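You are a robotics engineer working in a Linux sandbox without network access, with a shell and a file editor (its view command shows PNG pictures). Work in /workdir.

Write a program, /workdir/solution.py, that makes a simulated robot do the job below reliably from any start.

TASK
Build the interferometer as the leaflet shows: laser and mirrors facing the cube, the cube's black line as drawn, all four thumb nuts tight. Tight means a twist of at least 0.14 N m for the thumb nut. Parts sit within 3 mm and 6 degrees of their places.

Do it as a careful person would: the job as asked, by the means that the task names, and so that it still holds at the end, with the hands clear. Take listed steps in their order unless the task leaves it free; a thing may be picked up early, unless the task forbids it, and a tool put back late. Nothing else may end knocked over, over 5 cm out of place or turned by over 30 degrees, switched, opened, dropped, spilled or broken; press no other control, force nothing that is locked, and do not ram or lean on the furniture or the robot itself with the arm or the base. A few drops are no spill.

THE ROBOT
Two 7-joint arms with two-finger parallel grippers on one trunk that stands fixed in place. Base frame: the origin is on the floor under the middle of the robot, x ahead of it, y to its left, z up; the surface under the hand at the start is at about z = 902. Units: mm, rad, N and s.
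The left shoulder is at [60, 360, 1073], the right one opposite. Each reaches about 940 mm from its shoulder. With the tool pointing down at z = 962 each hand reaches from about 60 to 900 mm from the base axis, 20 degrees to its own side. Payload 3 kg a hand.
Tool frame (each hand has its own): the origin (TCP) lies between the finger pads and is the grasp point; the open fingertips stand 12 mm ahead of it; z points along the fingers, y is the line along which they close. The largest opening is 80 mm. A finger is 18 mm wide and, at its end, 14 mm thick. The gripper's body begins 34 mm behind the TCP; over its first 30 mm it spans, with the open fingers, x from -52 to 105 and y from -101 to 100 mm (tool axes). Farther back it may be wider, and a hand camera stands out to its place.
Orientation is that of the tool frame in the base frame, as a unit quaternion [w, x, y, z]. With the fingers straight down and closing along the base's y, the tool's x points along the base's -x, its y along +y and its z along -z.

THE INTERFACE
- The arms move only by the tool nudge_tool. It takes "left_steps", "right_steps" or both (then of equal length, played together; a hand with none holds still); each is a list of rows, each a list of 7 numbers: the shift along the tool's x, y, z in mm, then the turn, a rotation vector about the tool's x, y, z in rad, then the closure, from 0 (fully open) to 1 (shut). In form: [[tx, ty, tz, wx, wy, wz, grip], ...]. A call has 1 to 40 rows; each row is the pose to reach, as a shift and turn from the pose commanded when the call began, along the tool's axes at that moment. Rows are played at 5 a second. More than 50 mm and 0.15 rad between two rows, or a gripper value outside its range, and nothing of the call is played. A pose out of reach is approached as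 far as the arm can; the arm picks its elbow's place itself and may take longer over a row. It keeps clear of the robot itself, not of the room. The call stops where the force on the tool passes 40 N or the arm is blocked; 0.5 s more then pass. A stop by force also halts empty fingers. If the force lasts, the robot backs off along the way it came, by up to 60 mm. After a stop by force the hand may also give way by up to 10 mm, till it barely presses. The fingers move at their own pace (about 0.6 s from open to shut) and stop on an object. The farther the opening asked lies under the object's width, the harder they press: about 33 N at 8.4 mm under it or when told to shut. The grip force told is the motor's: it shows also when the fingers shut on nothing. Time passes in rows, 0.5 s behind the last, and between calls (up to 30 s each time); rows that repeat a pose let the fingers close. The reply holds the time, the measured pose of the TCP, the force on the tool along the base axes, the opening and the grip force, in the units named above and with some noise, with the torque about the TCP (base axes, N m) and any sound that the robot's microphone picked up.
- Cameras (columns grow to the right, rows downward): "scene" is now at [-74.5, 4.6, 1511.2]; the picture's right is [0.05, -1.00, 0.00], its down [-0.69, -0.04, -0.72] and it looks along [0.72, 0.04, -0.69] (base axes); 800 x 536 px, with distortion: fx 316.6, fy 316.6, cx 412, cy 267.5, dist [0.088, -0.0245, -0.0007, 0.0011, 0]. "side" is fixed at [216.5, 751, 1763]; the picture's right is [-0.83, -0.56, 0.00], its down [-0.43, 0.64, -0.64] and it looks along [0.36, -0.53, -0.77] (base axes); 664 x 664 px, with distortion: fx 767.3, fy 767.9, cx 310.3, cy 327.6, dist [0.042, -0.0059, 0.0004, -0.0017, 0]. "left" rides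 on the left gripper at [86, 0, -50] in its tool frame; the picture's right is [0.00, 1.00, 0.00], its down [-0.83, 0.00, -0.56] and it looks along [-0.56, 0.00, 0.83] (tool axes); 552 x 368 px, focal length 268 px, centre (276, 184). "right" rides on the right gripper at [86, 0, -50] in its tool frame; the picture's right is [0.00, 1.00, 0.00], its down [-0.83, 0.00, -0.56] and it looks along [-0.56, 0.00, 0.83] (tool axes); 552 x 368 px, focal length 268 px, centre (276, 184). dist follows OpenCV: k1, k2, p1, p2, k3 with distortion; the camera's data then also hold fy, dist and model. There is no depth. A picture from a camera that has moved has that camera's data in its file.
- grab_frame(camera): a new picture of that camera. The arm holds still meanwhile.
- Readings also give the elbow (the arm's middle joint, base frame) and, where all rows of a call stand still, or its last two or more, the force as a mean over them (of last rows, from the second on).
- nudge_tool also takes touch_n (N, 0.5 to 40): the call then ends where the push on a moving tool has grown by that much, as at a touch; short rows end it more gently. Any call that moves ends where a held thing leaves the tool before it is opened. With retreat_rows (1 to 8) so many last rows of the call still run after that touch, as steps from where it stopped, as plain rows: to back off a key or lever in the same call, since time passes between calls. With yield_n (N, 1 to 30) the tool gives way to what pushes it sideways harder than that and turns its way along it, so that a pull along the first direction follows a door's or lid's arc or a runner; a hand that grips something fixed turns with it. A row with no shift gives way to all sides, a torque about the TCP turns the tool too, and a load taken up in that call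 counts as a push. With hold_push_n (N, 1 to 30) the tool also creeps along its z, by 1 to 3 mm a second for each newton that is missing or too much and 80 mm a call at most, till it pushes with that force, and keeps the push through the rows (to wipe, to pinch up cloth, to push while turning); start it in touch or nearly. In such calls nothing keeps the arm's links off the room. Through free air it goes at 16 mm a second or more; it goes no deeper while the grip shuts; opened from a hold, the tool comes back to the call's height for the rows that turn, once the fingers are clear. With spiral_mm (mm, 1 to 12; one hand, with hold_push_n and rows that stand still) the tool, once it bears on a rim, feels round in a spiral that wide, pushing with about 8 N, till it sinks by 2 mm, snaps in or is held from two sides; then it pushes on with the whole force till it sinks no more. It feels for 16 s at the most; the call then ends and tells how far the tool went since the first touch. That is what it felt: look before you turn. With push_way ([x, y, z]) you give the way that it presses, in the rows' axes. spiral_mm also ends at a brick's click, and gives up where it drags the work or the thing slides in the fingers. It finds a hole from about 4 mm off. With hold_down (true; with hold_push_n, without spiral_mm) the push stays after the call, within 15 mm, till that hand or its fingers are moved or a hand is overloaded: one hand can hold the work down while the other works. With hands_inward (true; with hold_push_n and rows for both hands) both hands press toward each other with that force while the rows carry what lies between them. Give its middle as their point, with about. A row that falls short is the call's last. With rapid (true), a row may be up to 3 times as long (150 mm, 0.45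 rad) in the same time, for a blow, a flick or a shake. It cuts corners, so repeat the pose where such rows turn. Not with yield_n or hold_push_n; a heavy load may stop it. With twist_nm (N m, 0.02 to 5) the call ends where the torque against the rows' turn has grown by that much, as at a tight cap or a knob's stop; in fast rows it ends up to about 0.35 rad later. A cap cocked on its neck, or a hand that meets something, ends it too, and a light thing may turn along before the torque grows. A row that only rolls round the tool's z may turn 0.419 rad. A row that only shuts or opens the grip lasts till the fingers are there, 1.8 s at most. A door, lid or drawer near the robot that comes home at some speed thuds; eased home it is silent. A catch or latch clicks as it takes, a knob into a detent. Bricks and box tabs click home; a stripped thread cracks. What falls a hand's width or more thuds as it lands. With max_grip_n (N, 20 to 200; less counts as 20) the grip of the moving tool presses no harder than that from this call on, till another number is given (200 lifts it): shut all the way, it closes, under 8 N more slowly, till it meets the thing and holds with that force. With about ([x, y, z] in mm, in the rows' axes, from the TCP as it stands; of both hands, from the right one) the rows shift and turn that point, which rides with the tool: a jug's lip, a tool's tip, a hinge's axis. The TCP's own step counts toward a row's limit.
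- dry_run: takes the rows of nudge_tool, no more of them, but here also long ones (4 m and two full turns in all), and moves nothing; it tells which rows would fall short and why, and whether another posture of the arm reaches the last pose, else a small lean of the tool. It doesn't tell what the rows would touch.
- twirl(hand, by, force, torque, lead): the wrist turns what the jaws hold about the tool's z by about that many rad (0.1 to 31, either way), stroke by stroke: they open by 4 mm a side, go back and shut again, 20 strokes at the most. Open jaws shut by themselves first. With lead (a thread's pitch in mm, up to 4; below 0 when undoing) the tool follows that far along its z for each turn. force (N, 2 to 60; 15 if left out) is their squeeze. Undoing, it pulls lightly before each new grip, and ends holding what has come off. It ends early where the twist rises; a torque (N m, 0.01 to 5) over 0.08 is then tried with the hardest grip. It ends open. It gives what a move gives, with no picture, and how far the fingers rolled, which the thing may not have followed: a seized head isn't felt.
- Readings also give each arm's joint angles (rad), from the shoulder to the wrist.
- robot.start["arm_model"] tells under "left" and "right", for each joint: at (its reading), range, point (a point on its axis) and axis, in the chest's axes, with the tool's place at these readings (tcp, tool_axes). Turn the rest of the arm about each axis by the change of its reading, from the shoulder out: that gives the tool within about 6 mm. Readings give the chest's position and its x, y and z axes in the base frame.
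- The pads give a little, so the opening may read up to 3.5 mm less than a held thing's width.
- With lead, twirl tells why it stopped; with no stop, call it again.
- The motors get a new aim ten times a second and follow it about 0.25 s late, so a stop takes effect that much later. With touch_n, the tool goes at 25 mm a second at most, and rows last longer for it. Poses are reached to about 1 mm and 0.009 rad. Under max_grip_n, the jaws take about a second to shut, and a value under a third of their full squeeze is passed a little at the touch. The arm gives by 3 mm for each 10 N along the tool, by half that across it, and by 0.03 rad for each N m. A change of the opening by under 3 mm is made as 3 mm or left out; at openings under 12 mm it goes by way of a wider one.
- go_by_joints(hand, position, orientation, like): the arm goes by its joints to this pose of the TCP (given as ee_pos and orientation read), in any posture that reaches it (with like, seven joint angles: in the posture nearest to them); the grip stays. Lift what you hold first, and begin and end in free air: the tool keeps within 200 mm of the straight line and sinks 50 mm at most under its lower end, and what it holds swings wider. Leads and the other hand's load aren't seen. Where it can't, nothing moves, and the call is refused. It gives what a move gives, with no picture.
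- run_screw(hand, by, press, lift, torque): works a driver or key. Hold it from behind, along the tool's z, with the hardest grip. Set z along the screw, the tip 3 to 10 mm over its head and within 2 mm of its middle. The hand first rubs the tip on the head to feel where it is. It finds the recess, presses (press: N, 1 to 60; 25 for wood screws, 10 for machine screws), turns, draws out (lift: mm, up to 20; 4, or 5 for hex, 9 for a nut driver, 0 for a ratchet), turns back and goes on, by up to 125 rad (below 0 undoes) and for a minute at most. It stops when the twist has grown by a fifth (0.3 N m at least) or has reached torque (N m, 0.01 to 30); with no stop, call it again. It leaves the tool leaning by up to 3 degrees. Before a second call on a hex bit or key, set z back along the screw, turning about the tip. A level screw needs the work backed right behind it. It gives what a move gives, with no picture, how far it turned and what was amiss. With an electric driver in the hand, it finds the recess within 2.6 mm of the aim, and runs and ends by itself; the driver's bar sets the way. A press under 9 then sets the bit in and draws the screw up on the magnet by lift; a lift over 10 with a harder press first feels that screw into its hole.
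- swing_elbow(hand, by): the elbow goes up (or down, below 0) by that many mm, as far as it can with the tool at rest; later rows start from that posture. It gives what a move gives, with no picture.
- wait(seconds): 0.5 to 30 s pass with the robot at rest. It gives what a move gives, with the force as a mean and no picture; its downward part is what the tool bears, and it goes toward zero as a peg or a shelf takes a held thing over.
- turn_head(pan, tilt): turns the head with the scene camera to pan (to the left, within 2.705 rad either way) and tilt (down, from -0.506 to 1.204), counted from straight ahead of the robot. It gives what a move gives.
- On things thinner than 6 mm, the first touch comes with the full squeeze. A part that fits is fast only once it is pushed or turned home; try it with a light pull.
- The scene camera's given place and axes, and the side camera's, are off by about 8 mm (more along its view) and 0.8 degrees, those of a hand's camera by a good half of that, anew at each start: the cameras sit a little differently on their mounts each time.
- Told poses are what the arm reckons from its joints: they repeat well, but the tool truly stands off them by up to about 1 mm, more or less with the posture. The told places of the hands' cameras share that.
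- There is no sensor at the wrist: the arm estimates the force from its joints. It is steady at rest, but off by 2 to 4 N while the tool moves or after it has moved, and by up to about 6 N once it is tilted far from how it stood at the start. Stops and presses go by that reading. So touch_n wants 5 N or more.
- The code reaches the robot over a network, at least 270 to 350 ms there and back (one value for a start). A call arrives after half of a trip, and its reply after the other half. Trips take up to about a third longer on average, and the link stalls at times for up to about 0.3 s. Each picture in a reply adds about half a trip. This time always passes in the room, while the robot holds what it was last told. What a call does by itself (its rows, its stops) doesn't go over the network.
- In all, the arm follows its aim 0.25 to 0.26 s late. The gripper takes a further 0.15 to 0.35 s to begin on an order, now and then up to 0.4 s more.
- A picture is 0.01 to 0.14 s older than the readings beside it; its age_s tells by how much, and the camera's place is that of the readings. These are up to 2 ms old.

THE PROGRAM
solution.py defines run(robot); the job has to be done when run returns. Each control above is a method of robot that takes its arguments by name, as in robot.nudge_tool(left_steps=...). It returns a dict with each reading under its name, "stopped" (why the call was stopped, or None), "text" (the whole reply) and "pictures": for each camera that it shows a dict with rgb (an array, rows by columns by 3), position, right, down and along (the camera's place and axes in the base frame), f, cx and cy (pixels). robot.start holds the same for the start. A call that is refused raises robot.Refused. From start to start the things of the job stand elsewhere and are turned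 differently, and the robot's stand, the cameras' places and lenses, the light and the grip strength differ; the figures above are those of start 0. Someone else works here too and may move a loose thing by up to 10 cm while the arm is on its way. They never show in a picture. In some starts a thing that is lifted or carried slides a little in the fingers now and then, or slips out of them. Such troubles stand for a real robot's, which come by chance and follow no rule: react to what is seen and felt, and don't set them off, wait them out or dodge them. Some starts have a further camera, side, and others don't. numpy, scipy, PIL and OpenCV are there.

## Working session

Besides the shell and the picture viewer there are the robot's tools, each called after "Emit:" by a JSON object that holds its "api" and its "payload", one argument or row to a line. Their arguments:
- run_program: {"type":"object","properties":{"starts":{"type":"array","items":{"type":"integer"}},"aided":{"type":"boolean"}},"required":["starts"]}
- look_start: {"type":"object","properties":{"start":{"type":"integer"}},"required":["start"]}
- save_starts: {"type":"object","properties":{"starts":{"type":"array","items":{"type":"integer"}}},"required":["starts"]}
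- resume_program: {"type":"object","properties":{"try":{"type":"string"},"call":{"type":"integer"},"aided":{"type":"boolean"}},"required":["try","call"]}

Start 0 reads:
time: 0.0
left_ee_pos: [571.1, 167.3, 1216.8]
left_orientation: [0.0, 0.0, 1.0, 0.0]
left_ft_force: [0.0, 0.0, 0.0]
left_wrist_torque: [0.0, 0.0, 0.0]
left_width: 80.0
left_grasp_force: 0.1
left_joint angles: [0.269, -0.051, 0.089, 1.752, 0.003, 1.438, 0.358]
left_elbow: [122.0, 335.1, 1393.0]
right_ee_pos: [569.5, -355.3, 1232.0]
right_orientation: [0.0, 0.0, 1.0, 0.0]
right_ft_force: [0.0, 0.0, 0.0]
right_wrist_torque: [0.0, 0.0, 0.0]
right_width: 80.0
right_grasp_force: 0.1
right_joint angles: [0.03, -0.161, -0.017, 1.84, -0.003, 1.463, 0.012]
right_elbow: [91.1, -361.1, 1398.1]
chest position: [-0.1, 0.2, 1073.0]
chest axes: [[1.0, 0.0, 0.0], [0.0, 1.0, 0.0], [0.0, 0.0, 1.0]]
head pan, tilt: [0.052, 0.768]
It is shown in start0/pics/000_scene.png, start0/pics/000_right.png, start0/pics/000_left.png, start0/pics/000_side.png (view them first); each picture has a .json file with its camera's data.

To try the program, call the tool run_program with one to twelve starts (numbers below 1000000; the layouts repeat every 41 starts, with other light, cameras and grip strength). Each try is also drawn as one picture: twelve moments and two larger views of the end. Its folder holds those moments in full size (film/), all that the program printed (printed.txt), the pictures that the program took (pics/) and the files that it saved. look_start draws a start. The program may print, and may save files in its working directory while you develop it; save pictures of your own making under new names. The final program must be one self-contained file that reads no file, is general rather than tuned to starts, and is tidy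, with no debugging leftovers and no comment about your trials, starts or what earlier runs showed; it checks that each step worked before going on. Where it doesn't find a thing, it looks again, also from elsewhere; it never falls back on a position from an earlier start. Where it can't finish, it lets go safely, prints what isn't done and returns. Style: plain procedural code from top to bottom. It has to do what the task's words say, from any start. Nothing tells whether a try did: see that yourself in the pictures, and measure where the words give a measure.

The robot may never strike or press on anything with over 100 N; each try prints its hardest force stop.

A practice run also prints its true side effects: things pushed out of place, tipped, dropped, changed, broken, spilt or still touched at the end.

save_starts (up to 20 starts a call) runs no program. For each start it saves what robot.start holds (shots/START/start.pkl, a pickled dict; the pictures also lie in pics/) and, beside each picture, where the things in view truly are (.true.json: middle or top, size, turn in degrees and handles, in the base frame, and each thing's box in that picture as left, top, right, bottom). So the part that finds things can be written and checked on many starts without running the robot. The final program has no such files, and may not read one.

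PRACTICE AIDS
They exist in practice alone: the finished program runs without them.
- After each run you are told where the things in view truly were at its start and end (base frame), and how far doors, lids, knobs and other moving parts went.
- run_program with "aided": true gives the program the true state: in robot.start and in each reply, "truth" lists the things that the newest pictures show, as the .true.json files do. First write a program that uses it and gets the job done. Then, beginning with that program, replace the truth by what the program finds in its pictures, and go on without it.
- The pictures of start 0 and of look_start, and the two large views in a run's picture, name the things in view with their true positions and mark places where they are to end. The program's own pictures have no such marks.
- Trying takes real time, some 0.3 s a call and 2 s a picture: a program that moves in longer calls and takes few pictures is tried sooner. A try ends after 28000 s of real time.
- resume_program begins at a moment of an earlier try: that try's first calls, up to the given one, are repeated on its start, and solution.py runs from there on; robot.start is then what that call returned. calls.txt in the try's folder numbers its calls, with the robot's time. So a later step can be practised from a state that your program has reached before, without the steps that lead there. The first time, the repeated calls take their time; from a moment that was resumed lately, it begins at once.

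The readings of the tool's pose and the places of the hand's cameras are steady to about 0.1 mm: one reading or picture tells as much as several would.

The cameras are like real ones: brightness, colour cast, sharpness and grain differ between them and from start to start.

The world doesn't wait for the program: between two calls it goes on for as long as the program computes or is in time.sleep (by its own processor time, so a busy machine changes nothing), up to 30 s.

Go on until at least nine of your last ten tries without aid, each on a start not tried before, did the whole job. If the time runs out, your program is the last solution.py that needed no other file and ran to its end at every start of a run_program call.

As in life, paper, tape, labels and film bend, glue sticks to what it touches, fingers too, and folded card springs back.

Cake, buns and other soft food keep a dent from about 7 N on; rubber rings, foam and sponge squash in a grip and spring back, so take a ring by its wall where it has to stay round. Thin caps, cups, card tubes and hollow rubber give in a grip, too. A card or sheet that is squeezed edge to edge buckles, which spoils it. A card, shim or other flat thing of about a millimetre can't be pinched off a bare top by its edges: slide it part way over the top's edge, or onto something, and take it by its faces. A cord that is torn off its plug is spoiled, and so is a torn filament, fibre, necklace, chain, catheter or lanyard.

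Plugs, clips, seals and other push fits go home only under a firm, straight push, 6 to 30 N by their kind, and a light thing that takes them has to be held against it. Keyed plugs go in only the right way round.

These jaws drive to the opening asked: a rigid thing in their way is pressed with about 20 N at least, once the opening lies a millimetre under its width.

```bash
cd /workdir; ls -laR . | head -50; cat start0/pics/*.json | head -150; nproc; free -g; python3 -c "import cv2, scipy, numpy; print(cv2.__version__, scipy.__version__, numpy.__version__)"
```

```text
.:
total 16
drwxr-xr-x  4 agent agent 4096 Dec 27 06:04 .
drwxr-xr-x 22 root  root  4096 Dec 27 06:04 ..
drwxr-xr-x  2 agent agent 4096 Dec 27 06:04 pics
drwxr-xr-x  3 agent agent 4096 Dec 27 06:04 start0

./pics:
total 8
drwxr-xr-x 2 agent agent 4096 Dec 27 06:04 .
drwxr-xr-x 4 agent agent 4096 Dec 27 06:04 ..

./start0:
total 12
drwxr-xr-x 3 agent agent 4096 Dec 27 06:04 .
drwxr-xr-x 4 agent agent 4096 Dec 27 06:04 ..
drwxr-xr-x 2 agent agent 4096 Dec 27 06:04 pics

./start0/pics:
total 1956
drwxr-xr-x 2 agent agent   4096 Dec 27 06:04 .
drwxr-xr-x 3 agent agent   4096 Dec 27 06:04 ..
-rw-r--r-- 1 agent agent    193 Jan  1  1970 000_left.json
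-rw-r--r-- 1 agent agent 359963 Jan  1  1970 000_left.png
-rw-r--r-- 1 agent agent    192 Jan  1  1970 000_right.json
-rw-r--r-- 1 agent agent 275655 Jan  1  1970 000_right.png
-rw-r--r-- 1 agent agent    269 Jan  1  1970 000_scene.json
-rw-r--r-- 1 agent agent 599563 Jan  1  1970 000_scene.png
-rw-r--r-- 1 agent agent    275 Jan  1  1970 000_side.json
-rw-r--r-- 1 agent agent 736571 Jan  1  1970 000_side.png
{"position": [484.5, 166.6, 1267.6], "right": [0.0008, 1.0, 0.0018], "down": [0.8276, -0.0017, 0.5612], "along": [0.5612, 0.0011, -0.8276], "f": 268.0, "cx": 276.0, "cy": 184.0, "age_s": 0.039}{"position": [483.9, -355.2, 1282.9], "right": [0.0005, 1.0, 0.0016], "down": [0.8274, -0.0012, 0.5616], "along": [0.5616, 0.001, -0.8274], "f": 268.0, "cx": 276.0, "cy": 184.0, "age_s": 0.04}{"position": [-74.5, 4.6, 1511.2], "right": [0.0515, -0.9987, 0.0], "down": [-0.6941, -0.0358, -0.719], "along": [0.718, 0.0371, -0.695], "f": 316.6, "cx": 412.0, "cy": 267.5, "fy": 316.6, "dist": [0.088, -0.0245, -0.0007, 0.0011, 0], "model": "radial", "age_s": 0.041}{"position": [216.5, 751.0, 1763.0], "right": [-0.8294, -0.5587, 0.0], "down": [-0.4296, 0.6377, -0.6394], "along": [0.3572, -0.5303, -0.7689], "f": 767.3, "cx": 310.3, "cy": 327.6, "fy": 767.9, "dist": [0.042, -0.0059, 0.0004, -0.0017, 0], "model": "radial", "age_s": 0.034}2
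               total        used        free      shared  buff/cache   available
Mem:               3           0           3           0           0           3
Swap:              0           0           0
4.12.0 1.16.1 2.3.5
```

View /workdir/start0/pics/000_scene.png

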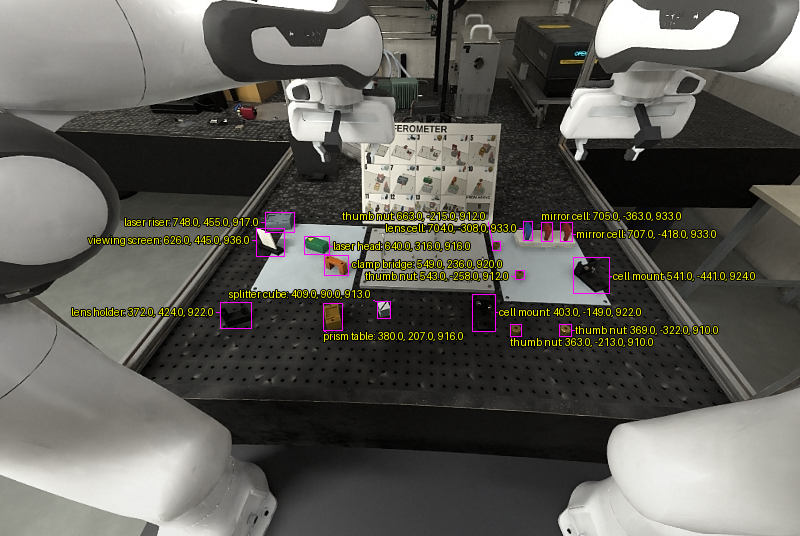

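View /workdir/start0/pics/000_right.png

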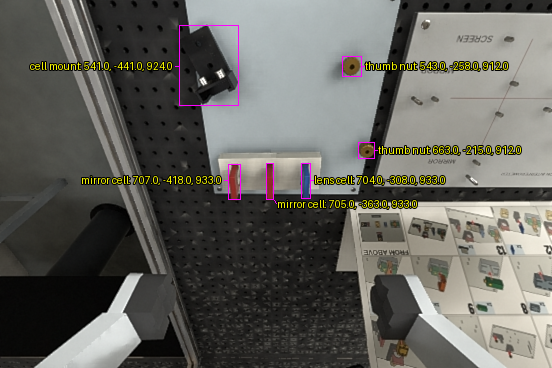

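View /workdir/start0/pics/000_left.png

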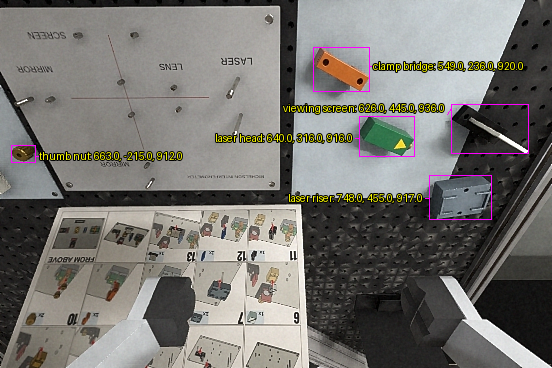

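View /workdir/start0/pics/000_side.png

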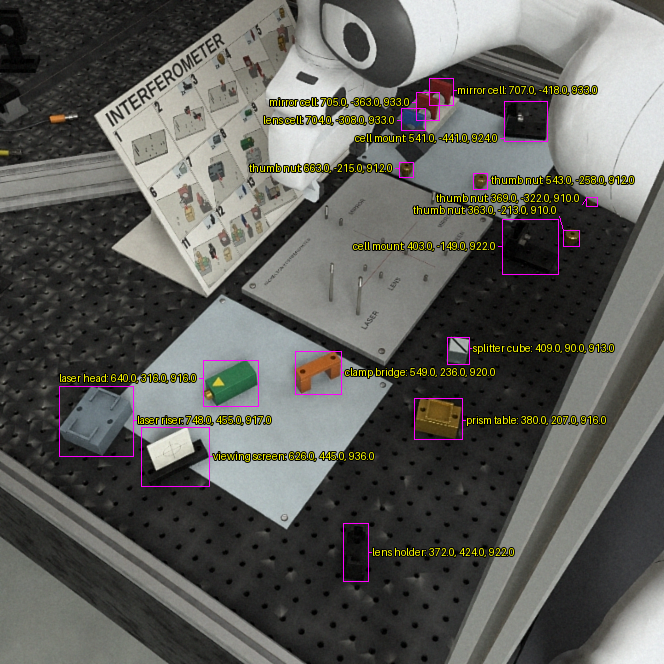

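Emit:
{"api": "save_starts", "payload": {
  "starts": [0,1,2,3,4,5,6,7,8,9,10,11,12,13,14,15,16,17,18,19]
}}

```text
shots/0: start.pkl, pics/000_scene.true.json, pics/000_right.true.json, pics/000_left.true.json, pics/000_side.true.json
shots/1: start.pkl, pics/000_scene.true.json, pics/000_right.true.json, pics/000_left.true.json, pics/000_side.true.json
shots/2: start.pkl, pics/000_scene.true.json, pics/000_right.true.json, pics/000_left.true.json, pics/000_side.true.json
shots/3: start.pkl, pics/000_scene.true.json, pics/000_right.true.json, pics/000_left.true.json, pics/000_side.true.json
shots/4: start.pkl, pics/000_scene.true.json, pics/000_right.true.json, pics/000_left.true.json, pics/000_side.true.json
shots/5: start.pkl, pics/000_scene.true.json, pics/000_right.true.json, pics/000_left.true.json, pics/000_side.true.json
shots/6: start.pkl, pics/000_scene.true.json, pics/000_right.true.json, pics/000_left.true.json, pics/000_side.true.json
shots/7: start.pkl, pics/000_scene.true.json, pics/000_right.true.json, pics/000_left.true.json, pics/000_side.true.json
shots/8: start.pkl, pics/000_scene.true.json, pics/000_right.true.json, pics/000_left.true.json, pics/000_side.true.json
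shots/9: start.pkl, pics/000_scene.true.json, pics/000_right.true.json, pics/000_left.true.json, pics/000_side.true.json
shots/10: start.pkl, pics/000_scene.true.json, pics/000_right.true.json, pics/000_left.true.json, pics/000_side.true.json
shots/11: start.pkl, pics/000_scene.true.json, pics/000_right.true.json, pics/000_left.true.json, pics/000_side.true.json
shots/12: start.pkl, pics/000_scene.true.json, pics/000_right.true.json, pics/000_left.true.json, pics/000_side.true.json
shots/13: start.pkl, pics/000_scene.true.json, pics/000_right.true.json, pics/000_left.true.json, pics/000_side.true.json
shots/14: start.pkl, pics/000_scene.true.json, pics/000_right.true.json, pics/000_left.true.json, pics/000_side.true.json
shots/15: start.pkl, pics/000_scene.true.json, pics/000_right.true.json, pics/000_left.true.json, pics/000_side.true.json
shots/16: start.pkl, pics/000_scene.true.json, pics/000_right.true.json, pics/000_left.true.json, pics/000_side.true.json
shots/17: start.pkl, pics/000_scene.true.json, pics/000_right.true.json, pics/000_left.true.json, pics/000_side.true.json
shots/18: start.pkl, pics/000_scene.true.json, pics/000_right.true.json, pics/000_left.true.json, pics/000_side.true.json
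shots/19: start.pkl, pics/000_scene.true.json, pics/000_right.true.json, pics/000_left.true.json, pics/000_side.true.json
```

Emit:
{"api": "look_start", "payload": {
  "start": 1
}}

```text
time: 0.0
left_ee_pos: [620.8, 36.7, 1218.8]
left_orientation: [0.0, 0.0, 1.0, 0.0]
left_ft_force: [0.0, 0.0, 0.0]
left_wrist_torque: [0.0, 0.0, 0.0]
left_width: 79.9
left_grasp_force: 0.0
left_joint angles: [0.461, 0.307, 0.079, 1.279, -0.024, 1.555, 0.536]
left_elbow: [213.1, 276.8, 1349.0]
right_ee_pos: [414.5, -386.8, 1280.0]
right_orientation: [0.0, 0.0, 1.0, 0.0]
right_ft_force: [0.0, 0.0, 0.0]
right_wrist_torque: [0.0, 0.0, 0.0]
right_width: 79.9
right_grasp_force: 0.1
right_joint angles: [0.044, -0.604, -0.08, 2.107, -0.045, 1.635, -0.024]
right_elbow: [-51.1, -370.9, 1380.0]
chest position: [0.2, -0.0, 1072.9]
chest axes: [[1.0, 0.0, 0.0], [0.0, 1.0, 0.0], [0.0, 0.0, 1.0]]
head pan, tilt: [-0.157, 0.749]
pictures: runs/002_start1/pics/000_scene.png, runs/002_start1/pics/000_right.png, runs/002_start1/pics/000_left.png, runs/002_start1/pics/000_side.png
```

```bash
cd /workdir; cat shots/0/pics/000_scene.true.json; echo; ls -R shots/0 runs; python3 -c "
import pickle
d=pickle.load(open('shots/0/start.pkl','rb'))
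for k,v in d.items():
    if k!='pictures': print(k,':',v)
print({k:list(v.keys()) for k,v in d['pictures'].items()})
"; pip list 2>/dev/null; which gcc g++ cc
```

```text
{"time_s": 0.0, "things": [{"name": "cell mount", "centre": [403.0, -149.0, 922.0], "size": [75.0, 48.0, 45.0], "yaw": -177.0, "tilt": 0, "foot_top_z": [900.0, 945.0], "box": [472, 294, 495, 331]}, {"name": "cell mount", "centre": [541.0, -441.0, 924.0], "size": [75.0, 48.0, 45.0], "yaw": -156.0, "tilt": 0, "foot_top_z": [902.0, 947.0], "box": [573, 257, 609, 293]}, {"name": "mirror cell", "centre": [705.0, -363.0, 933.0], "size": [9.0, 40.0, 54.0], "yaw": -89.0, "tilt": 0, "foot_top_z": [906.0, 960.0], "box": [541, 222, 552, 241]}, {"name": "mirror cell", "centre": [707.0, -418.0, 933.0], "size": [9.0, 40.0, 54.0], "yaw": -89.0, "tilt": 0, "foot_top_z": [906.0, 960.0], "box": [560, 222, 572, 241]}, {"name": "lens cell", "centre": [704.0, -308.0, 933.0], "size": [9.0, 40.0, 54.0], "yaw": -89.0, "tilt": 0, "foot_top_z": [906.0, 960.0], "box": [523, 221, 532, 240]}, {"name": "lens holder", "centre": [372.0, 424.0, 922.0], "size": [24.0, 48.0, 45.0], "yaw": -154.0, "tilt": 0, "foot_top_z": [900.0, 945.0], "box": [220, 302, 251, 328]}, {"name": "prism table", "centre": [380.0, 207.0, 916.0], "size": [33.0, 54.0, 32.0], "yaw": -71.0, "tilt": 0, "foot_top_z": [900.0, 932.0], "box": [323, 303, 342, 330]}, {"name": "splitter cube", "centre": [409.0, 90.0, 913.0], "size": [25.0, 25.0, 25.0], "yaw": -68.0, "tilt": 0, "foot_top_z": [900.0, 925.0], "box": [377, 301, 390, 318]}, {"name": "viewing screen", "centre": [626.0, 445.0, 936.0], "size": [80.0, 24.0, 68.0], "yaw": 63.0, "tilt": 2, "foot_top_z": [900.0, 971.0], "box": [256, 228, 284, 256]}, {"name": "laser riser", "centre": [748.0, 455.0, 917.0], "size": [72.0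, 59.0, 31.0], "yaw": 99.0, "tilt": 2, "foot_top_z": [900.0, 934.0], "box": [265, 212, 294, 232]}, {"name": "laser head", "centre": [640.0, 316.0, 916.0], "size": [72.0, 28.0, 28.0], "yaw": 67.0, "tilt": 0, "foot_top_z": [902.0, 930.0], "box": [304, 236, 329, 254]}, {"name": "clamp bridge", "centre": [549.0, 236.0, 920.0], "size": [18.0, 62.0, 36.0], "yaw": 154.0, "tilt": 0, "foot_top_z": [902.0, 938.0], "box": [324, 255, 348, 275]}, {"name": "thumb nut", "centre": [363.0, -213.0, 910.0], "size": [22.0, 22.0, 21.0], "yaw": 71.0, "tilt": 0, "foot_top_z": [900.0, 921.0], "box": [510, 324, 521, 336]}, {"name": "thumb nut", "centre": [543.0, -258.0, 912.0], "size": [22.0, 22.0, 21.0], "yaw": -81.0, "tilt": 0, "foot_top_z": [902.0, 923.0], "box": [515, 270, 524, 279]}, {"name": "thumb nut", "centre": [663.0, -215.0, 912.0], "size": [22.0, 22.0, 21.0], "yaw": -99.0, "tilt": 0, "foot_top_z": [902.0, 923.0], "box": [492, 241, 500, 250]}, {"name": "thumb nut", "centre": [369.0, -322.0, 910.0], "size": [22.0, 22.0, 21.0], "yaw": 7.0, "tilt": 0, "foot_top_z": [900.0, 921.0], "box": [559, 324, 571, 336]}]}
runs:
002_start1

runs/002_start1:
pics

runs/002_start1/pics:
000_left.json
000_left.png
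000_right.json
000_right.png
000_scene.json
000_scene.png
000_side.json
000_side.png

shots/0:
pics
start.pkl

shots/0/pics:
000_left.json
000_left.png
000_left.true.json
000_right.json
000_right.png
000_right.true.json
000_scene.json
000_scene.png
000_scene.true.json
000_side.json
000_side.png
000_side.true.json
stopped : None
text : time: 0.0
left_ee_pos: [571.1, 167.3, 1216.8]
left_orientation: [0.0, 0.0, 1.0, 0.0]
left_ft_force: [0.0, 0.0, 0.0]
left_wrist_torque: [0.0, 0.0, 0.0]
left_width: 80.0
left_grasp_force: 0.1
left_joint angles: [0.269, -0.051, 0.089, 1.752, 0.003, 1.438, 0.358]
left_elbow: [122.0, 335.1, 1393.0]
right_ee_pos: [569.5, -355.3, 1232.0]
right_orientation: [0.0, 0.0, 1.0, 0.0]
right_ft_force: [0.0, 0.0, 0.0]
right_wrist_torque: [0.0, 0.0, 0.0]
right_width: 80.0
right_grasp_force: 0.1
right_joint angles: [0.03, -0.161, -0.017, 1.84, -0.003, 1.463, 0.012]
right_elbow: [91.1, -361.1, 1398.1]
chest position: [-0.1, 0.2, 1073.0]
chest axes: [[1.0, 0.0, 0.0], [0.0, 1.0, 0.0], [0.0, 0.0, 1.0]]
head pan, tilt: [0.052, 0.768]
time : 0.0
left_ee_pos : [571.1, 167.3, 1216.8]
left_orientation : [0.0, 0.0, 1.0, 0.0]
left_ft_force : [0.0, 0.0, 0.0]
left_wrist_torque : [0.0, 0.0, 0.0]
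left_width : 80.0
left_grasp_force : 0.1
left_joint angles : [0.269, -0.051, 0.089, 1.752, 0.003, 1.438, 0.358]
left_elbow : [122.0, 335.1, 1393.0]
right_ee_pos : [569.5, -355.3, 1232.0]
right_orientation : [0.0, 0.0, 1.0, 0.0]
right_ft_force : [0.0, 0.0, 0.0]
right_wrist_torque : [0.0, 0.0, 0.0]
right_width : 80.0
right_grasp_force : 0.1
right_joint angles : [0.03, -0.161, -0.017, 1.84, -0.003, 1.463, 0.012]
right_elbow : [91.1, -361.1, 1398.1]
chest position : [-0.1, 0.2, 1073.0]
chest axes : [[1.0, 0.0, 0.0], [0.0, 1.0, 0.0], [0.0, 0.0, 1.0]]
head pan, tilt : [0.052, 0.768]
arm_model : {'left': {'at': [0.26965, -0.04992, 0.08849, 1.75301, 0.00401, 1.43815, 0.35727], 'range': [[-2.86234, 2.86234], [-1.72788, 1.72788], [-2.86234, 2.86234], [0.10472, 3.03687], [-2.86234, 2.86234], [-0.57596, 3.12414], [-3.64774, 2.07694]], 'point': [[60.0, 360.0, 0.0], [60.0, 360.0, 0.0], [44.8, 364.2, 315.6], [122.0, 335.3, 319.7], [488.6, 198.0, 350.8], [488.6, 198.0, 350.8], [571.1, 167.3, 243.8]], 'axis': [[0.0, 0.0, -1.0], [0.2664, 0.9639, 0.0], [0.0481, -0.0133, -0.9988], [0.3504, 0.9366, 0.0044], [-0.9286, 0.3467, 0.1321], [0.3499, 0.9368, 0.0004], [-0.0004, -0.0003, 1.0]], 'slides': [False, False, False, False, False, False, False], 'tcp': [571.1, 167.3, 143.8], 'tool_axes': [[-1.0, 0.0001, -0.0004], [0.0001, 1.0, 0.0003], [0.0004, 0.0003, -1.0]]}, 'right': {'at': [0.02915, -0.16109, -0.01815, 1.83888, -0.00279, 1.46328, 0.01134], 'range': [[-2.86234, 2.86234], [-1.72788, 1.72788], [-2.86234, 2.86234], [0.10472, 3.03687], [-2.86234, 2.86234], [-0.57596, 3.12414], [-3.64774, 2.07694]], 'point': [[60.0, -360.0, 0.0], [60.0, -360.0, 0.0], [9.3, -361.5, 311.9], [90.8, -360.6, 325.1], [481.4, -356.4, 366.2], [481.4, -356.4, 366.2], [569.4, -355.3, 259.2]], 'axis': [[0.0, 0.0, 1.0], [-0.0292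, 0.9996, 0.0], [-0.1603, -0.0047, 0.9871], [-0.0112, 0.9999, 0.0029], [0.9942, 0.0114, -0.1068], [-0.0115, 0.9999, 0.0002], [0.0005, 0.0002, -1.0]], 'slides': [False, False, False, False, False, False, False], 'tcp': [569.5, -355.3, 159.2], 'tool_axes': [[-1.0, -0.0001, -0.0005], [-0.0001, 1.0, 0.0002], [0.0005, 0.0002, -1.0]]}}
{'scene': ['position', 'right', 'down', 'along', 'f', 'cx', 'cy', 'fy', 'dist', 'model', 'age_s', 'rgb'], 'right': ['position', 'right', 'down', 'along', 'f', 'cx', 'cy', 'age_s', 'rgb'], 'left': ['position', 'right', 'down', 'along', 'f', 'cx', 'cy', 'age_s', 'rgb'], 'side': ['position', 'right', 'down', 'along', 'f', 'cx', 'cy', 'fy', 'dist', 'model', 'age_s', 'rgb']}which: no gcc in (/usr/local/sbin:/usr/local/bin:/usr/sbin:/usr/bin:/sbin:/bin)
which: no g++ in (/usr/local/sbin:/usr/local/bin:/usr/sbin:/usr/bin:/sbin:/bin)
which: no cc in (/usr/local/sbin:/usr/local/bin:/usr/sbin:/usr/bin:/sbin:/bin)
```

View /workdir/runs/002_start1/pics/000_scene.png

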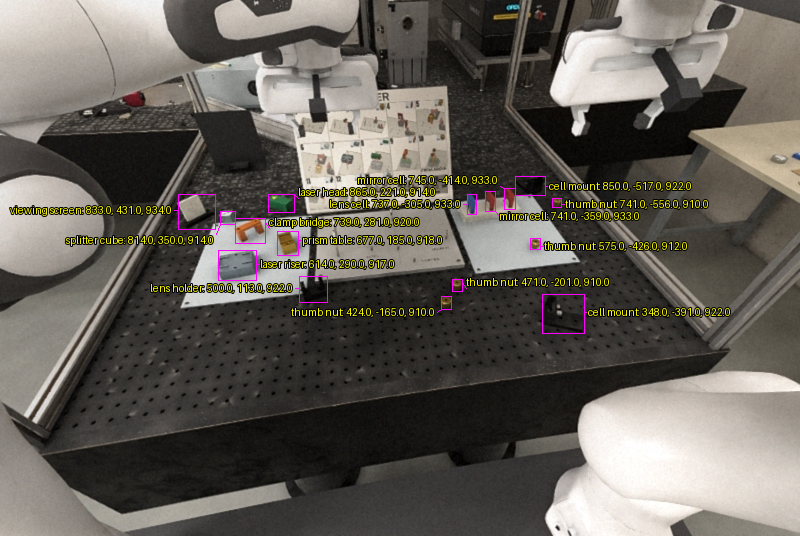

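View /workdir/runs/002_start1/pics/000_side.png

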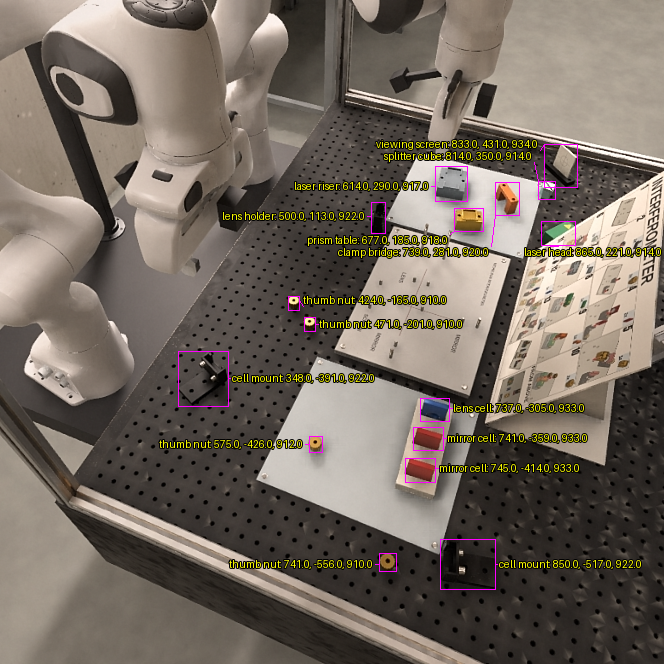

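Emit:
{"api": "save_starts", "payload": {
  "starts": [20,21,22,23,24,25,26,27,28,29]
}}

```text
shots/20: start.pkl, pics/000_scene.true.json, pics/000_right.true.json, pics/000_left.true.json, pics/000_side.true.json
shots/21: start.pkl, pics/000_scene.true.json, pics/000_right.true.json, pics/000_left.true.json, pics/000_side.true.json
shots/22: start.pkl, pics/000_scene.true.json, pics/000_right.true.json, pics/000_left.true.json, pics/000_side.true.json
shots/23: start.pkl, pics/000_scene.true.json, pics/000_right.true.json, pics/000_left.true.json, pics/000_side.true.json
shots/24: start.pkl, pics/000_scene.true.json, pics/000_right.true.json, pics/000_left.true.json, pics/000_side.true.json
shots/25: start.pkl, pics/000_scene.true.json, pics/000_right.true.json, pics/000_left.true.json, pics/000_side.true.json
shots/26: start.pkl, pics/000_scene.true.json, pics/000_right.true.json, pics/000_left.true.json, pics/000_side.true.json
shots/27: start.pkl, pics/000_scene.true.json, pics/000_right.true.json, pics/000_left.true.json, pics/000_side.true.json
shots/28: start.pkl, pics/000_scene.true.json, pics/000_right.true.json, pics/000_left.true.json, pics/000_side.true.json
shots/29: start.pkl, pics/000_scene.true.json, pics/000_right.true.json, pics/000_left.true.json, pics/000_side.true.json
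```

```bash
cd /workdir; python3 -c "
import sys, pkgutil
print(sys.version)
print([m.name for m in pkgutil.iter_modules() if 'site-packages' in str(m.module_finder) or 'dist-packages' in str(m.module_finder)])
"
mkdir -p v; python3 -c "
import pickle, numpy as np, cv2
ims=[]
for s in range(20):
    d=pickle.load(open(f'shots/{s}/start.pkl','rb'))
    im=d['pictures']['scene']['rgb']
    print(s, im.shape, d['pictures']['left']['rgb'].shape, d['pictures']['left']['f'], d['pictures']['scene']['f'], list(d['pictures']), d['left_ee_pos'], d['right_ee_pos'], d['chest position'], d['head pan, tilt'], d['pictures']['scene']['position'])
    ims.append(cv2.resize(im,(500,335),interpolation=cv2.INTER_AREA))
m=np.vstack([np.hstack(ims[i*4:i*4+4]) for i in range(5)])
cv2.imwrite('v/m.png',m[...,::-1])
"
```

```text
3.13.15 (main, Aug  5 2026, 12:25:43) [GCC 15.3.0]
['OpenGL', 'PIL', 'absl', 'etils', 'fsspec', 'glfw', 'importlib_resources', 'mujoco', 'numpy', 'scipy', 'typing_extensions', 'zipp']
0 (536, 800, 3) (368, 552, 3) 268.0 316.6 ['scene', 'right', 'left', 'side'] [571.1, 167.3, 1216.8] [569.5, -355.3, 1232.0] [-0.1, 0.2, 1073.0] [0.052, 0.768] [ -74.5    4.6 1511.2]
1 (536, 800, 3) (368, 552, 3) 268.0 365.7 ['scene', 'right', 'left', 'side'] [620.8, 36.7, 1218.8] [414.5, -386.8, 1280.0] [0.2, -0.0, 1072.9] [-0.157, 0.749] [ -74.5  -14.2 1512.9]
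2 (536, 800, 3) (368, 552, 3) 268.0 404.7 ['scene', 'right', 'left', 'side'] [484.0, 30.0, 1285.5] [414.3, -348.8, 1188.5] [0.1, -0.0, 1072.9] [-0.056, 0.778] [ -75.1   -4.9 1510.3]
3 (536, 800, 3) (368, 552, 3) 268.0 311.3 ['scene', 'right', 'left', 'side'] [497.3, 233.1, 1181.9] [576.0, -298.2, 1260.6] [-0.1, 0.0, 1073.1] [0.225, 0.752] [ -75.8   20.3 1512.6]
4 (536, 800, 3) (368, 552, 3) 268.0 336.7 ['scene', 'right', 'left', 'side'] [625.8, 129.2, 1188.6] [527.3, -437.9, 1195.3] [0.1, 0.1, 1073.1] [-0.051, 0.77] [ -74.6   -4.6 1511. ]
5 (536, 800, 3) (368, 552, 3) 268.0 322.8 ['scene', 'right', 'left', 'side'] [622.1, 220.4, 1259.0] [498.3, -229.4, 1253.6] [-0.1, 0.1, 1073.1] [-0.058, 0.738] [ -73.    -5.2 1513.8]
6 (536, 800, 3) (368, 552, 3) 268.0 337.2 ['scene', 'right', 'left', 'side'] [525.9, 174.4, 1237.0] [518.1, -300.3, 1258.7] [-0.0, -0.0, 1073.1] [0.086, 0.817] [ -77.3    7.4 1506.8]
7 (536, 800, 3) (368, 552, 3) 268.0 323.4 ['scene', 'right', 'left', 'side'] [470.7, 117.8, 1274.4] [501.1, -329.9, 1232.5] [-0.0, 0.0, 1072.9] [0.056, 0.695] [ -71.     5.2 1517.8]
8 (536, 800, 3) (368, 552, 3) 268.0 325.3 ['scene', 'right', 'left', 'side'] [532.3, 225.4, 1283.6] [481.7, -193.7, 1251.9] [0.1, 0.1, 1072.9] [-0.098, 0.763] [ -74.5   -8.7 1511.6]
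9 (536, 800, 3) (368, 552, 3) 268.0 382.7 ['scene', 'right', 'left', 'side'] [554.2, 82.0, 1227.5] [522.4, -396.4, 1192.6] [0.0, 0.2, 1073.0] [-0.002, 0.784] [-7.5200e+01 -1.0000e-01  1.5098e+03]
10 (536, 800, 3) (368, 552, 3) 268.0 344.8 ['scene', 'right', 'left', 'side'] [476.5, 91.1, 1184.3] [486.9, -337.9, 1244.7] [0.0, 0.0, 1073.0] [-0.122, 0.798] [ -76.6  -10.7 1508.5]
11 (536, 800, 3) (368, 552, 3) 268.0 292.9 ['scene', 'right', 'left', 'side'] [497.2, 189.8, 1264.6] [551.8, -365.9, 1229.4] [0.1, 0.1, 1073.0] [0.08, 0.785] [ -75.6    7.1 1509.7]
12 (536, 800, 3) (368, 552, 3) 268.0 352.3 ['scene', 'right', 'left', 'side'] [619.2, 93.8, 1188.6] [476.0, -334.5, 1176.2] [0.0, 0.0, 1072.9] [-0.173, 0.799] [ -77.3  -15.  1508.3]
13 (536, 800, 3) (368, 552, 3) 268.0 337.7 ['scene', 'right', 'left', 'side'] [453.2, 242.9, 1198.4] [638.9, -212.1, 1254.6] [0.1, -0.1, 1073.0] [0.082, 0.785] [ -75.6    7.3 1509.6]
14 (536, 800, 3) (368, 552, 3) 268.0 307.4 ['scene', 'right', 'left', 'side'] [481.4, 58.4, 1285.0] [471.6, -304.2, 1249.6] [-0.0, 0.0, 1073.0] [-0.066, 0.737] [ -72.9   -6.1 1514.1]
15 (536, 800, 3) (368, 552, 3) 268.0 323.8 ['scene', 'right', 'left', 'side'] [608.2, 241.9, 1261.3] [552.9, -292.5, 1214.5] [-0.0, -0.0, 1073.0] [0.072, 0.794] [ -75.9    6.3 1508.9]
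16 (536, 800, 3) (368, 552, 3) 268.0 323.8 ['scene', 'right', 'left', 'side'] [579.4, 169.0, 1235.8] [528.1, -406.7, 1194.4] [0.2, 0.0, 1073.0] [-0.148, 0.737] [ -73.8  -13.6 1513.9]
17 (536, 800, 3) (368, 552, 3) 268.0 323.6 ['scene', 'right', 'left', 'side'] [562.5, 343.6, 1221.6] [648.9, -165.4, 1194.2] [0.1, -0.0, 1073.0] [0.148, 0.778] [ -75.9   13.2 1510.2]
18 (536, 800, 3) (368, 552, 3) 268.0 302.4 ['scene', 'right', 'left', 'side'] [644.8, 217.2, 1204.3] [567.7, -390.2, 1199.1] [0.0, -0.0, 1073.1] [0.059, 0.726] [ -72.4    5.4 1515. ]
19 (536, 800, 3) (368, 552, 3) 268.0 336.6 ['scene', 'right', 'left', 'side'] [552.2, 289.7, 1195.2] [490.2, -164.1, 1266.7] [-0.2, -0.0, 1072.9] [0.091, 0.784] [ -75.5    8.  1509.9]
```

View /workdir/v/m.png

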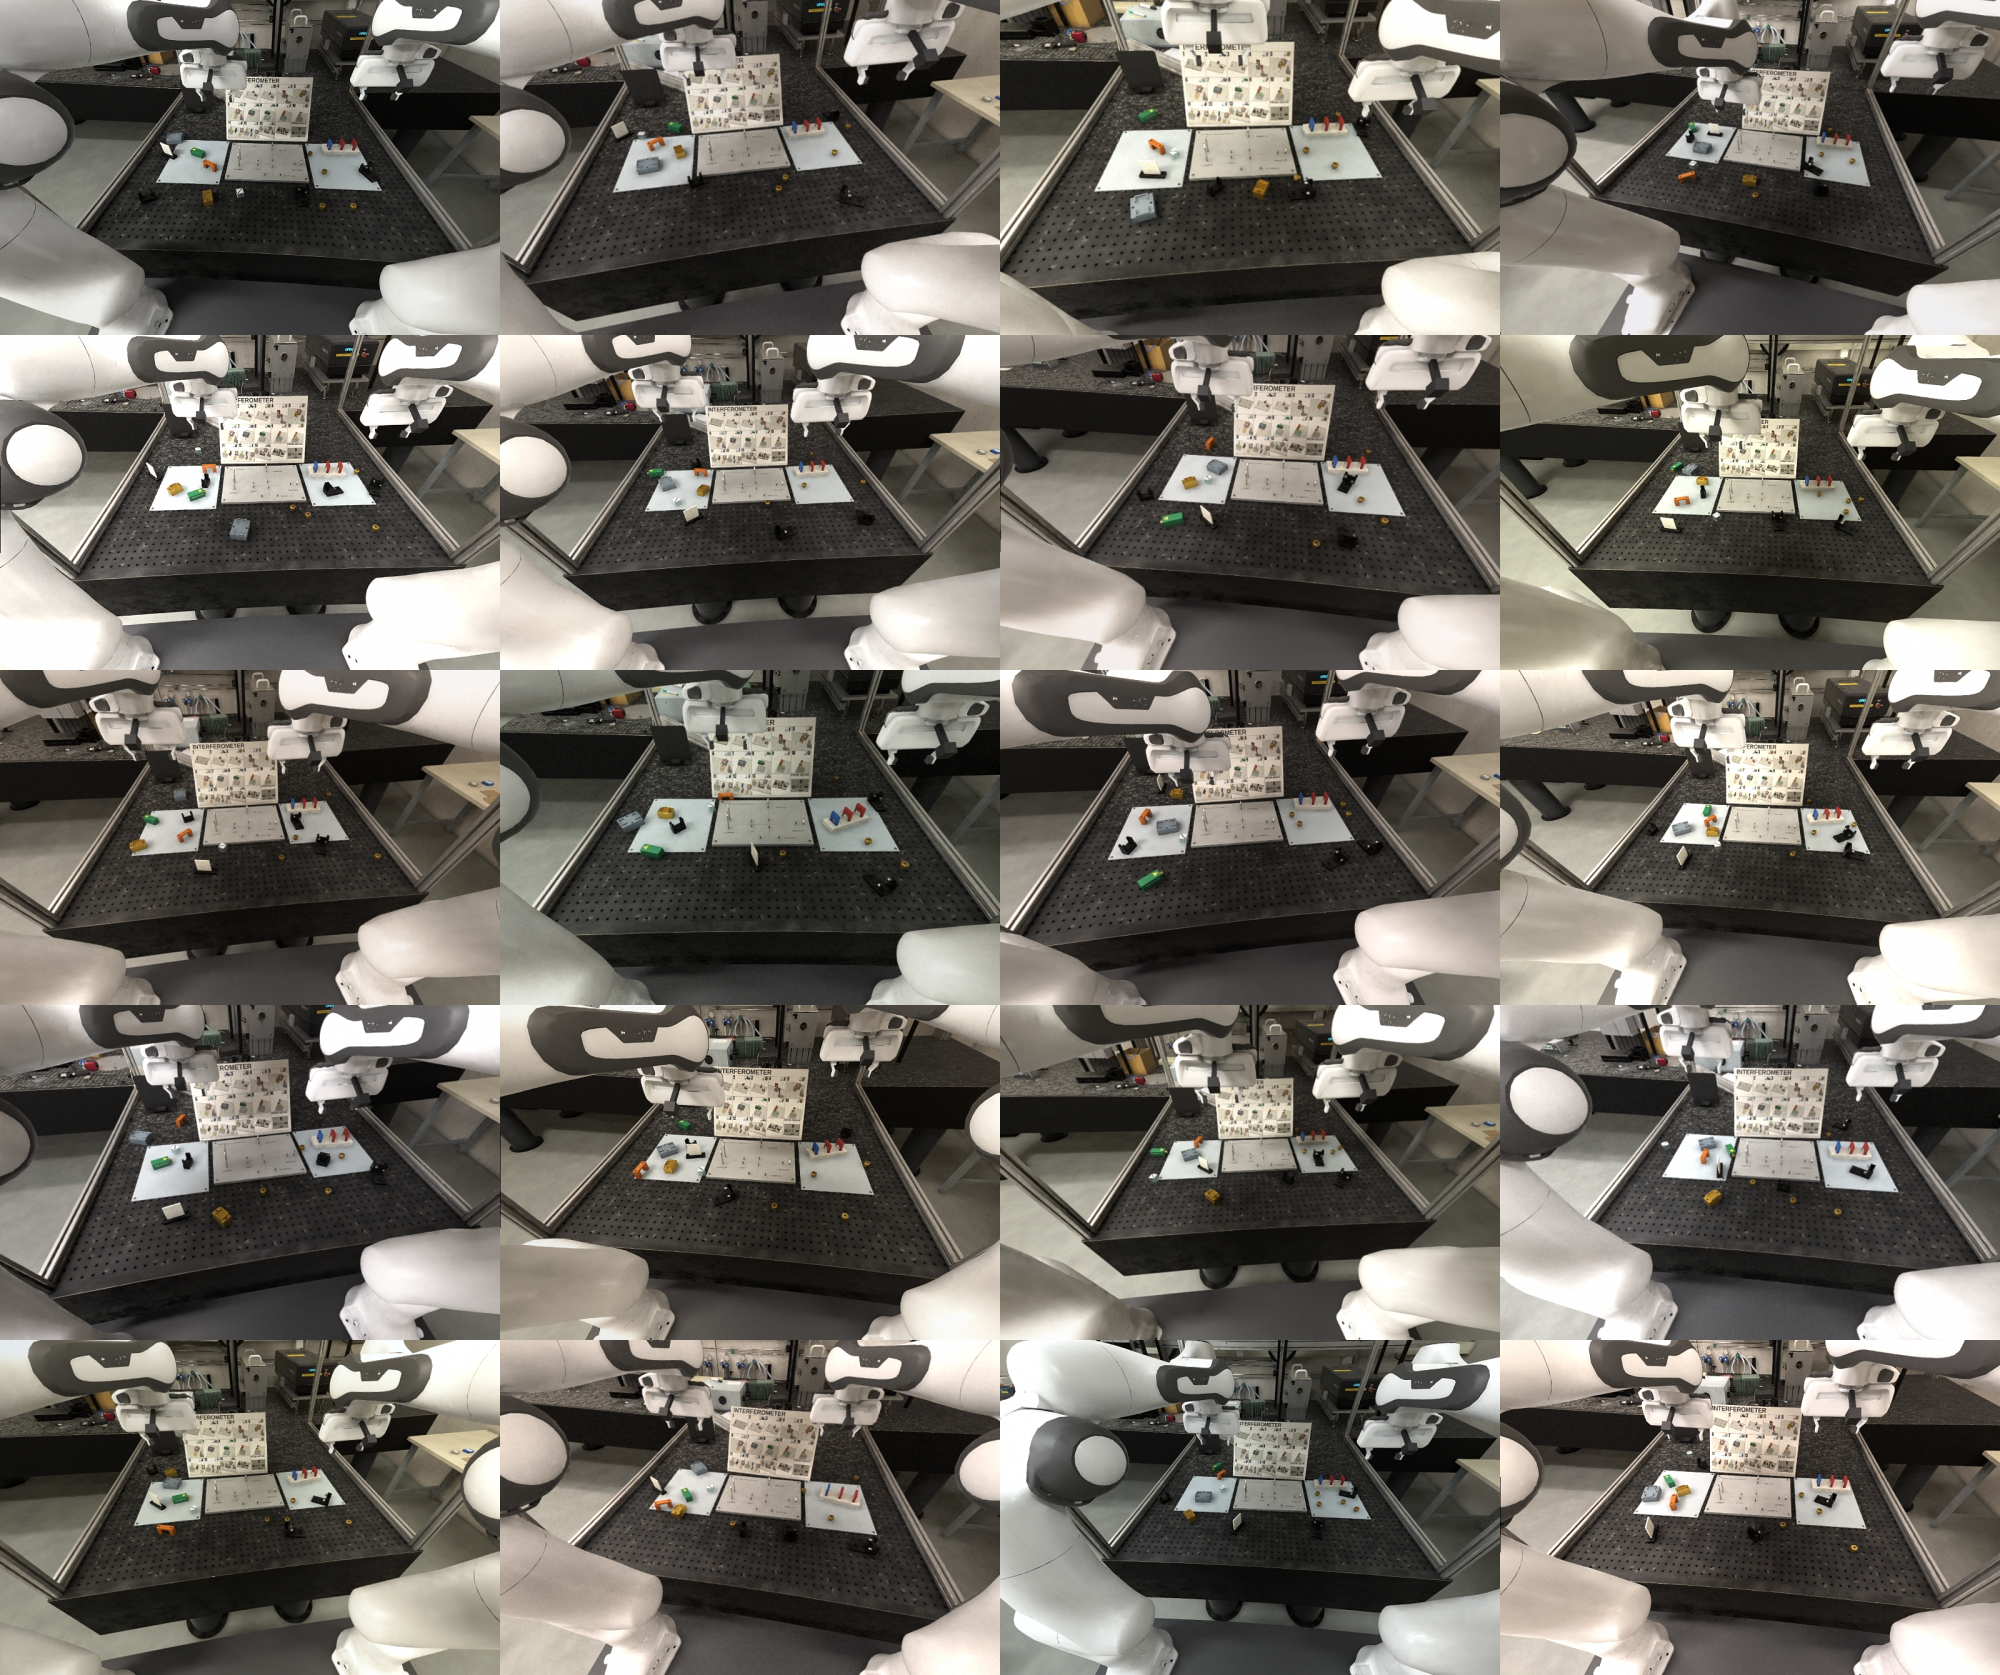

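```bash
cd /workdir; mkdir -p dev; cat > dev/base.py <<'EOF'
import numpy as np, cv2, pickle, time
from scipy.spatial.transform import Rotation as Rot
S = {}
def q2R(q):
    return Rot.from_quat([q[1], q[2], q[3], q[0]]).as_matrix()
def Rz(a):
    c, s = np.cos(a), np.sin(a)
    return np.array([[c, -s, 0], [s, c, 0], [0, 0, 1.]])
DOWN = np.diag([-1., 1., -1.])
def down(yaw=0., pitch=0.):
    return Rz(yaw) @ Rot.from_rotvec([0, -pitch, 0]).as_matrix() @ DOWN
def init(robot):
    S['robot'] = robot; S['r'] = robot.start; S['grip'] = {'left': 0., 'right': 0.}; S['n'] = 0; S['pics'] = []
def pose(h):
    r = S['r']
    return np.array(r[h + '_ee_pos'], float), q2R(r[h + '_orientation'])
def move(h, p, R=None, grip=None, step=45., turn=0.14, hold=0, **kw):
    p0, R0 = pose(h)
    if R is None: R = R0
    if grip is not None: S['grip'][h] = grip
    d = R0.T @ (np.array(p, float) - p0)
    w = Rot.from_matrix(R0.T @ R).as_rotvec()
    n = int(max(1, np.ceil(np.linalg.norm(d) / step), np.ceil(np.linalg.norm(w) / turn)))
    assert n + hold <= 40
    rows = [list(d * min(k, n) / n) + list(w * min(k, n) / n) + [S['grip'][h]] for k in range(1, n + hold + 1)]
    r = S['robot'].nudge_tool(**{h + '_steps': [[float(v) for v in row] for row in rows]}, **kw)
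    S['r'] = r
    p1, R1 = pose(h)
    print('move', h, np.round(p, 1), 'err', np.round(p1 - p, 1), np.round(Rot.from_matrix(R1 @ R.T).as_rotvec(), 4), 'F', r[h + '_ft_force'], 'w', r[h + '_width'], r['stopped'], list(r.get('pictures', {})), 't', r['time'])
    return r
def snap(h, tag=''):
    r = S['robot'].grab_frame(camera=h)
    pic = dict(r['pictures'][h]); pic['tag'] = tag; pic['cam'] = h
    if h + '_ee_pos' in r: S['r'] = r
    if h in ('left', 'right'): pic['tcp'], pic['R'] = pose(h); pic['width'] = S['r'][h + '_width']
    pic['truth'] = r.get('truth')
    S['pics'].append(pic)
    return pic
def dump():
    pickle.dump(S['pics'], open('pics.pkl', 'wb'))
def look_at(h, target, dist, yaw, pitch):
    R = down(yaw, pitch)
    al = R @ np.array([-0.5592, 0, 0.829])
    cam = np.array(target, float) - al * dist
    return cam - R @ np.array([86., 0, -50]), R
EOF
cat dev/base.py > solution.py; cat >> solution.py <<'EOF'
def run(robot):
    init(robot)
    print(robot.start.get('truth'))
    move('right', [450, -450, 1230])
    p, R = look_at('left', [790, 0, 1030], 300, 0, 0.6)
    r = move('left', p, R)
    print(r['text'])
    snap('left')
    for z, x in ((1100, 815), (1035, 790), (975, 770)):
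        for y in (110, 0, -110):
            p, R = look_at('left', [x, y, z - 15], 175, 0, 0.5)
            print(p)
            move('left', p, R)
            snap('left')
    print(S['r']['text'])
    dump()
EOF
python3 - <<'EOF'
import pickle, numpy as np
d=pickle.load(open('/workdir/shots/0/start.pkl','rb'))
import cv2
def ray(c,u,v):
    K=np.array([[c['f'],0,c['cx']],[0,c.get('fy',c['f']),c['cy']],[0,0,1]])
    x,y=cv2.undistortPoints(np.array([[[u,v]]],float),K,np.array(c.get('dist',[0]*5),float))[0,0]
    return np.array(c['position']), np.array(c['along'])+x*np.array(c['right'])+y*np.array(c['down'])
def onz(c,u,v,z):
    p,d=ray(c,u,v); return p+d*(z-p[2])/d[2]
def tri(*rs):
    A=np.zeros((3,3));b=np.zeros(3)
    for p,d in rs:
        d=d/np.linalg.norm(d);M=np.eye(3)-np.outer(d,d);A+=M;b+=M@p
    return np.linalg.solve(A,b)
P=d['pictures']
print(onz(P['side'],207,296,900), onz(P['left'],301,205,900), onz(P['right'],349,202,900))
print(tri(ray(P['side'],95,125),ray(P['scene'],361,124)))
print(onz(P['left'],279,5,910),onz(P['left'],279,191,910),onz(P['left'],56,192,910),onz(P['right'],414,13,910))
EOF
```

```text
[781.69466241 191.54882793 900.        ] [778.27873014 210.82248662 900.        ] [ 783.38525158 -222.60561277  900.        ]
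[ 920.2844531   207.53694475 1151.29800658]
[487.01194075 170.59395915 910.        ] [740.88184878 171.98854711 910.        ] [ 742.13641802 -194.31083126  910.        ] [ 494.57703322 -192.5935423   910.        ]
```

```bash
cd /workdir; cat dev/base.py > solution.py; cat >> solution.py <<'EOF'
def run(robot):
    init(robot)
    print(robot.start.get('truth'))
    move('right', [450, -450, 1230])
    p, R = look_at('left', [850, 0, 1020], 300, 0, 0.5)
    r = move('left', p, R)
    print(r['text'])
    snap('left')
    for z in (1075, 1005, 940):
        for y in (160, 80, 0, -80, -160):
            p, R = look_at('left', [782 + (z + 10 - 900) * .55, y, z + 10], 140, 0, 0.48)
            print(p)
            move('left', p, R)
            snap('left')
    print(S['r']['text'])
    dump()
EOF
```

```text
(no output)
```

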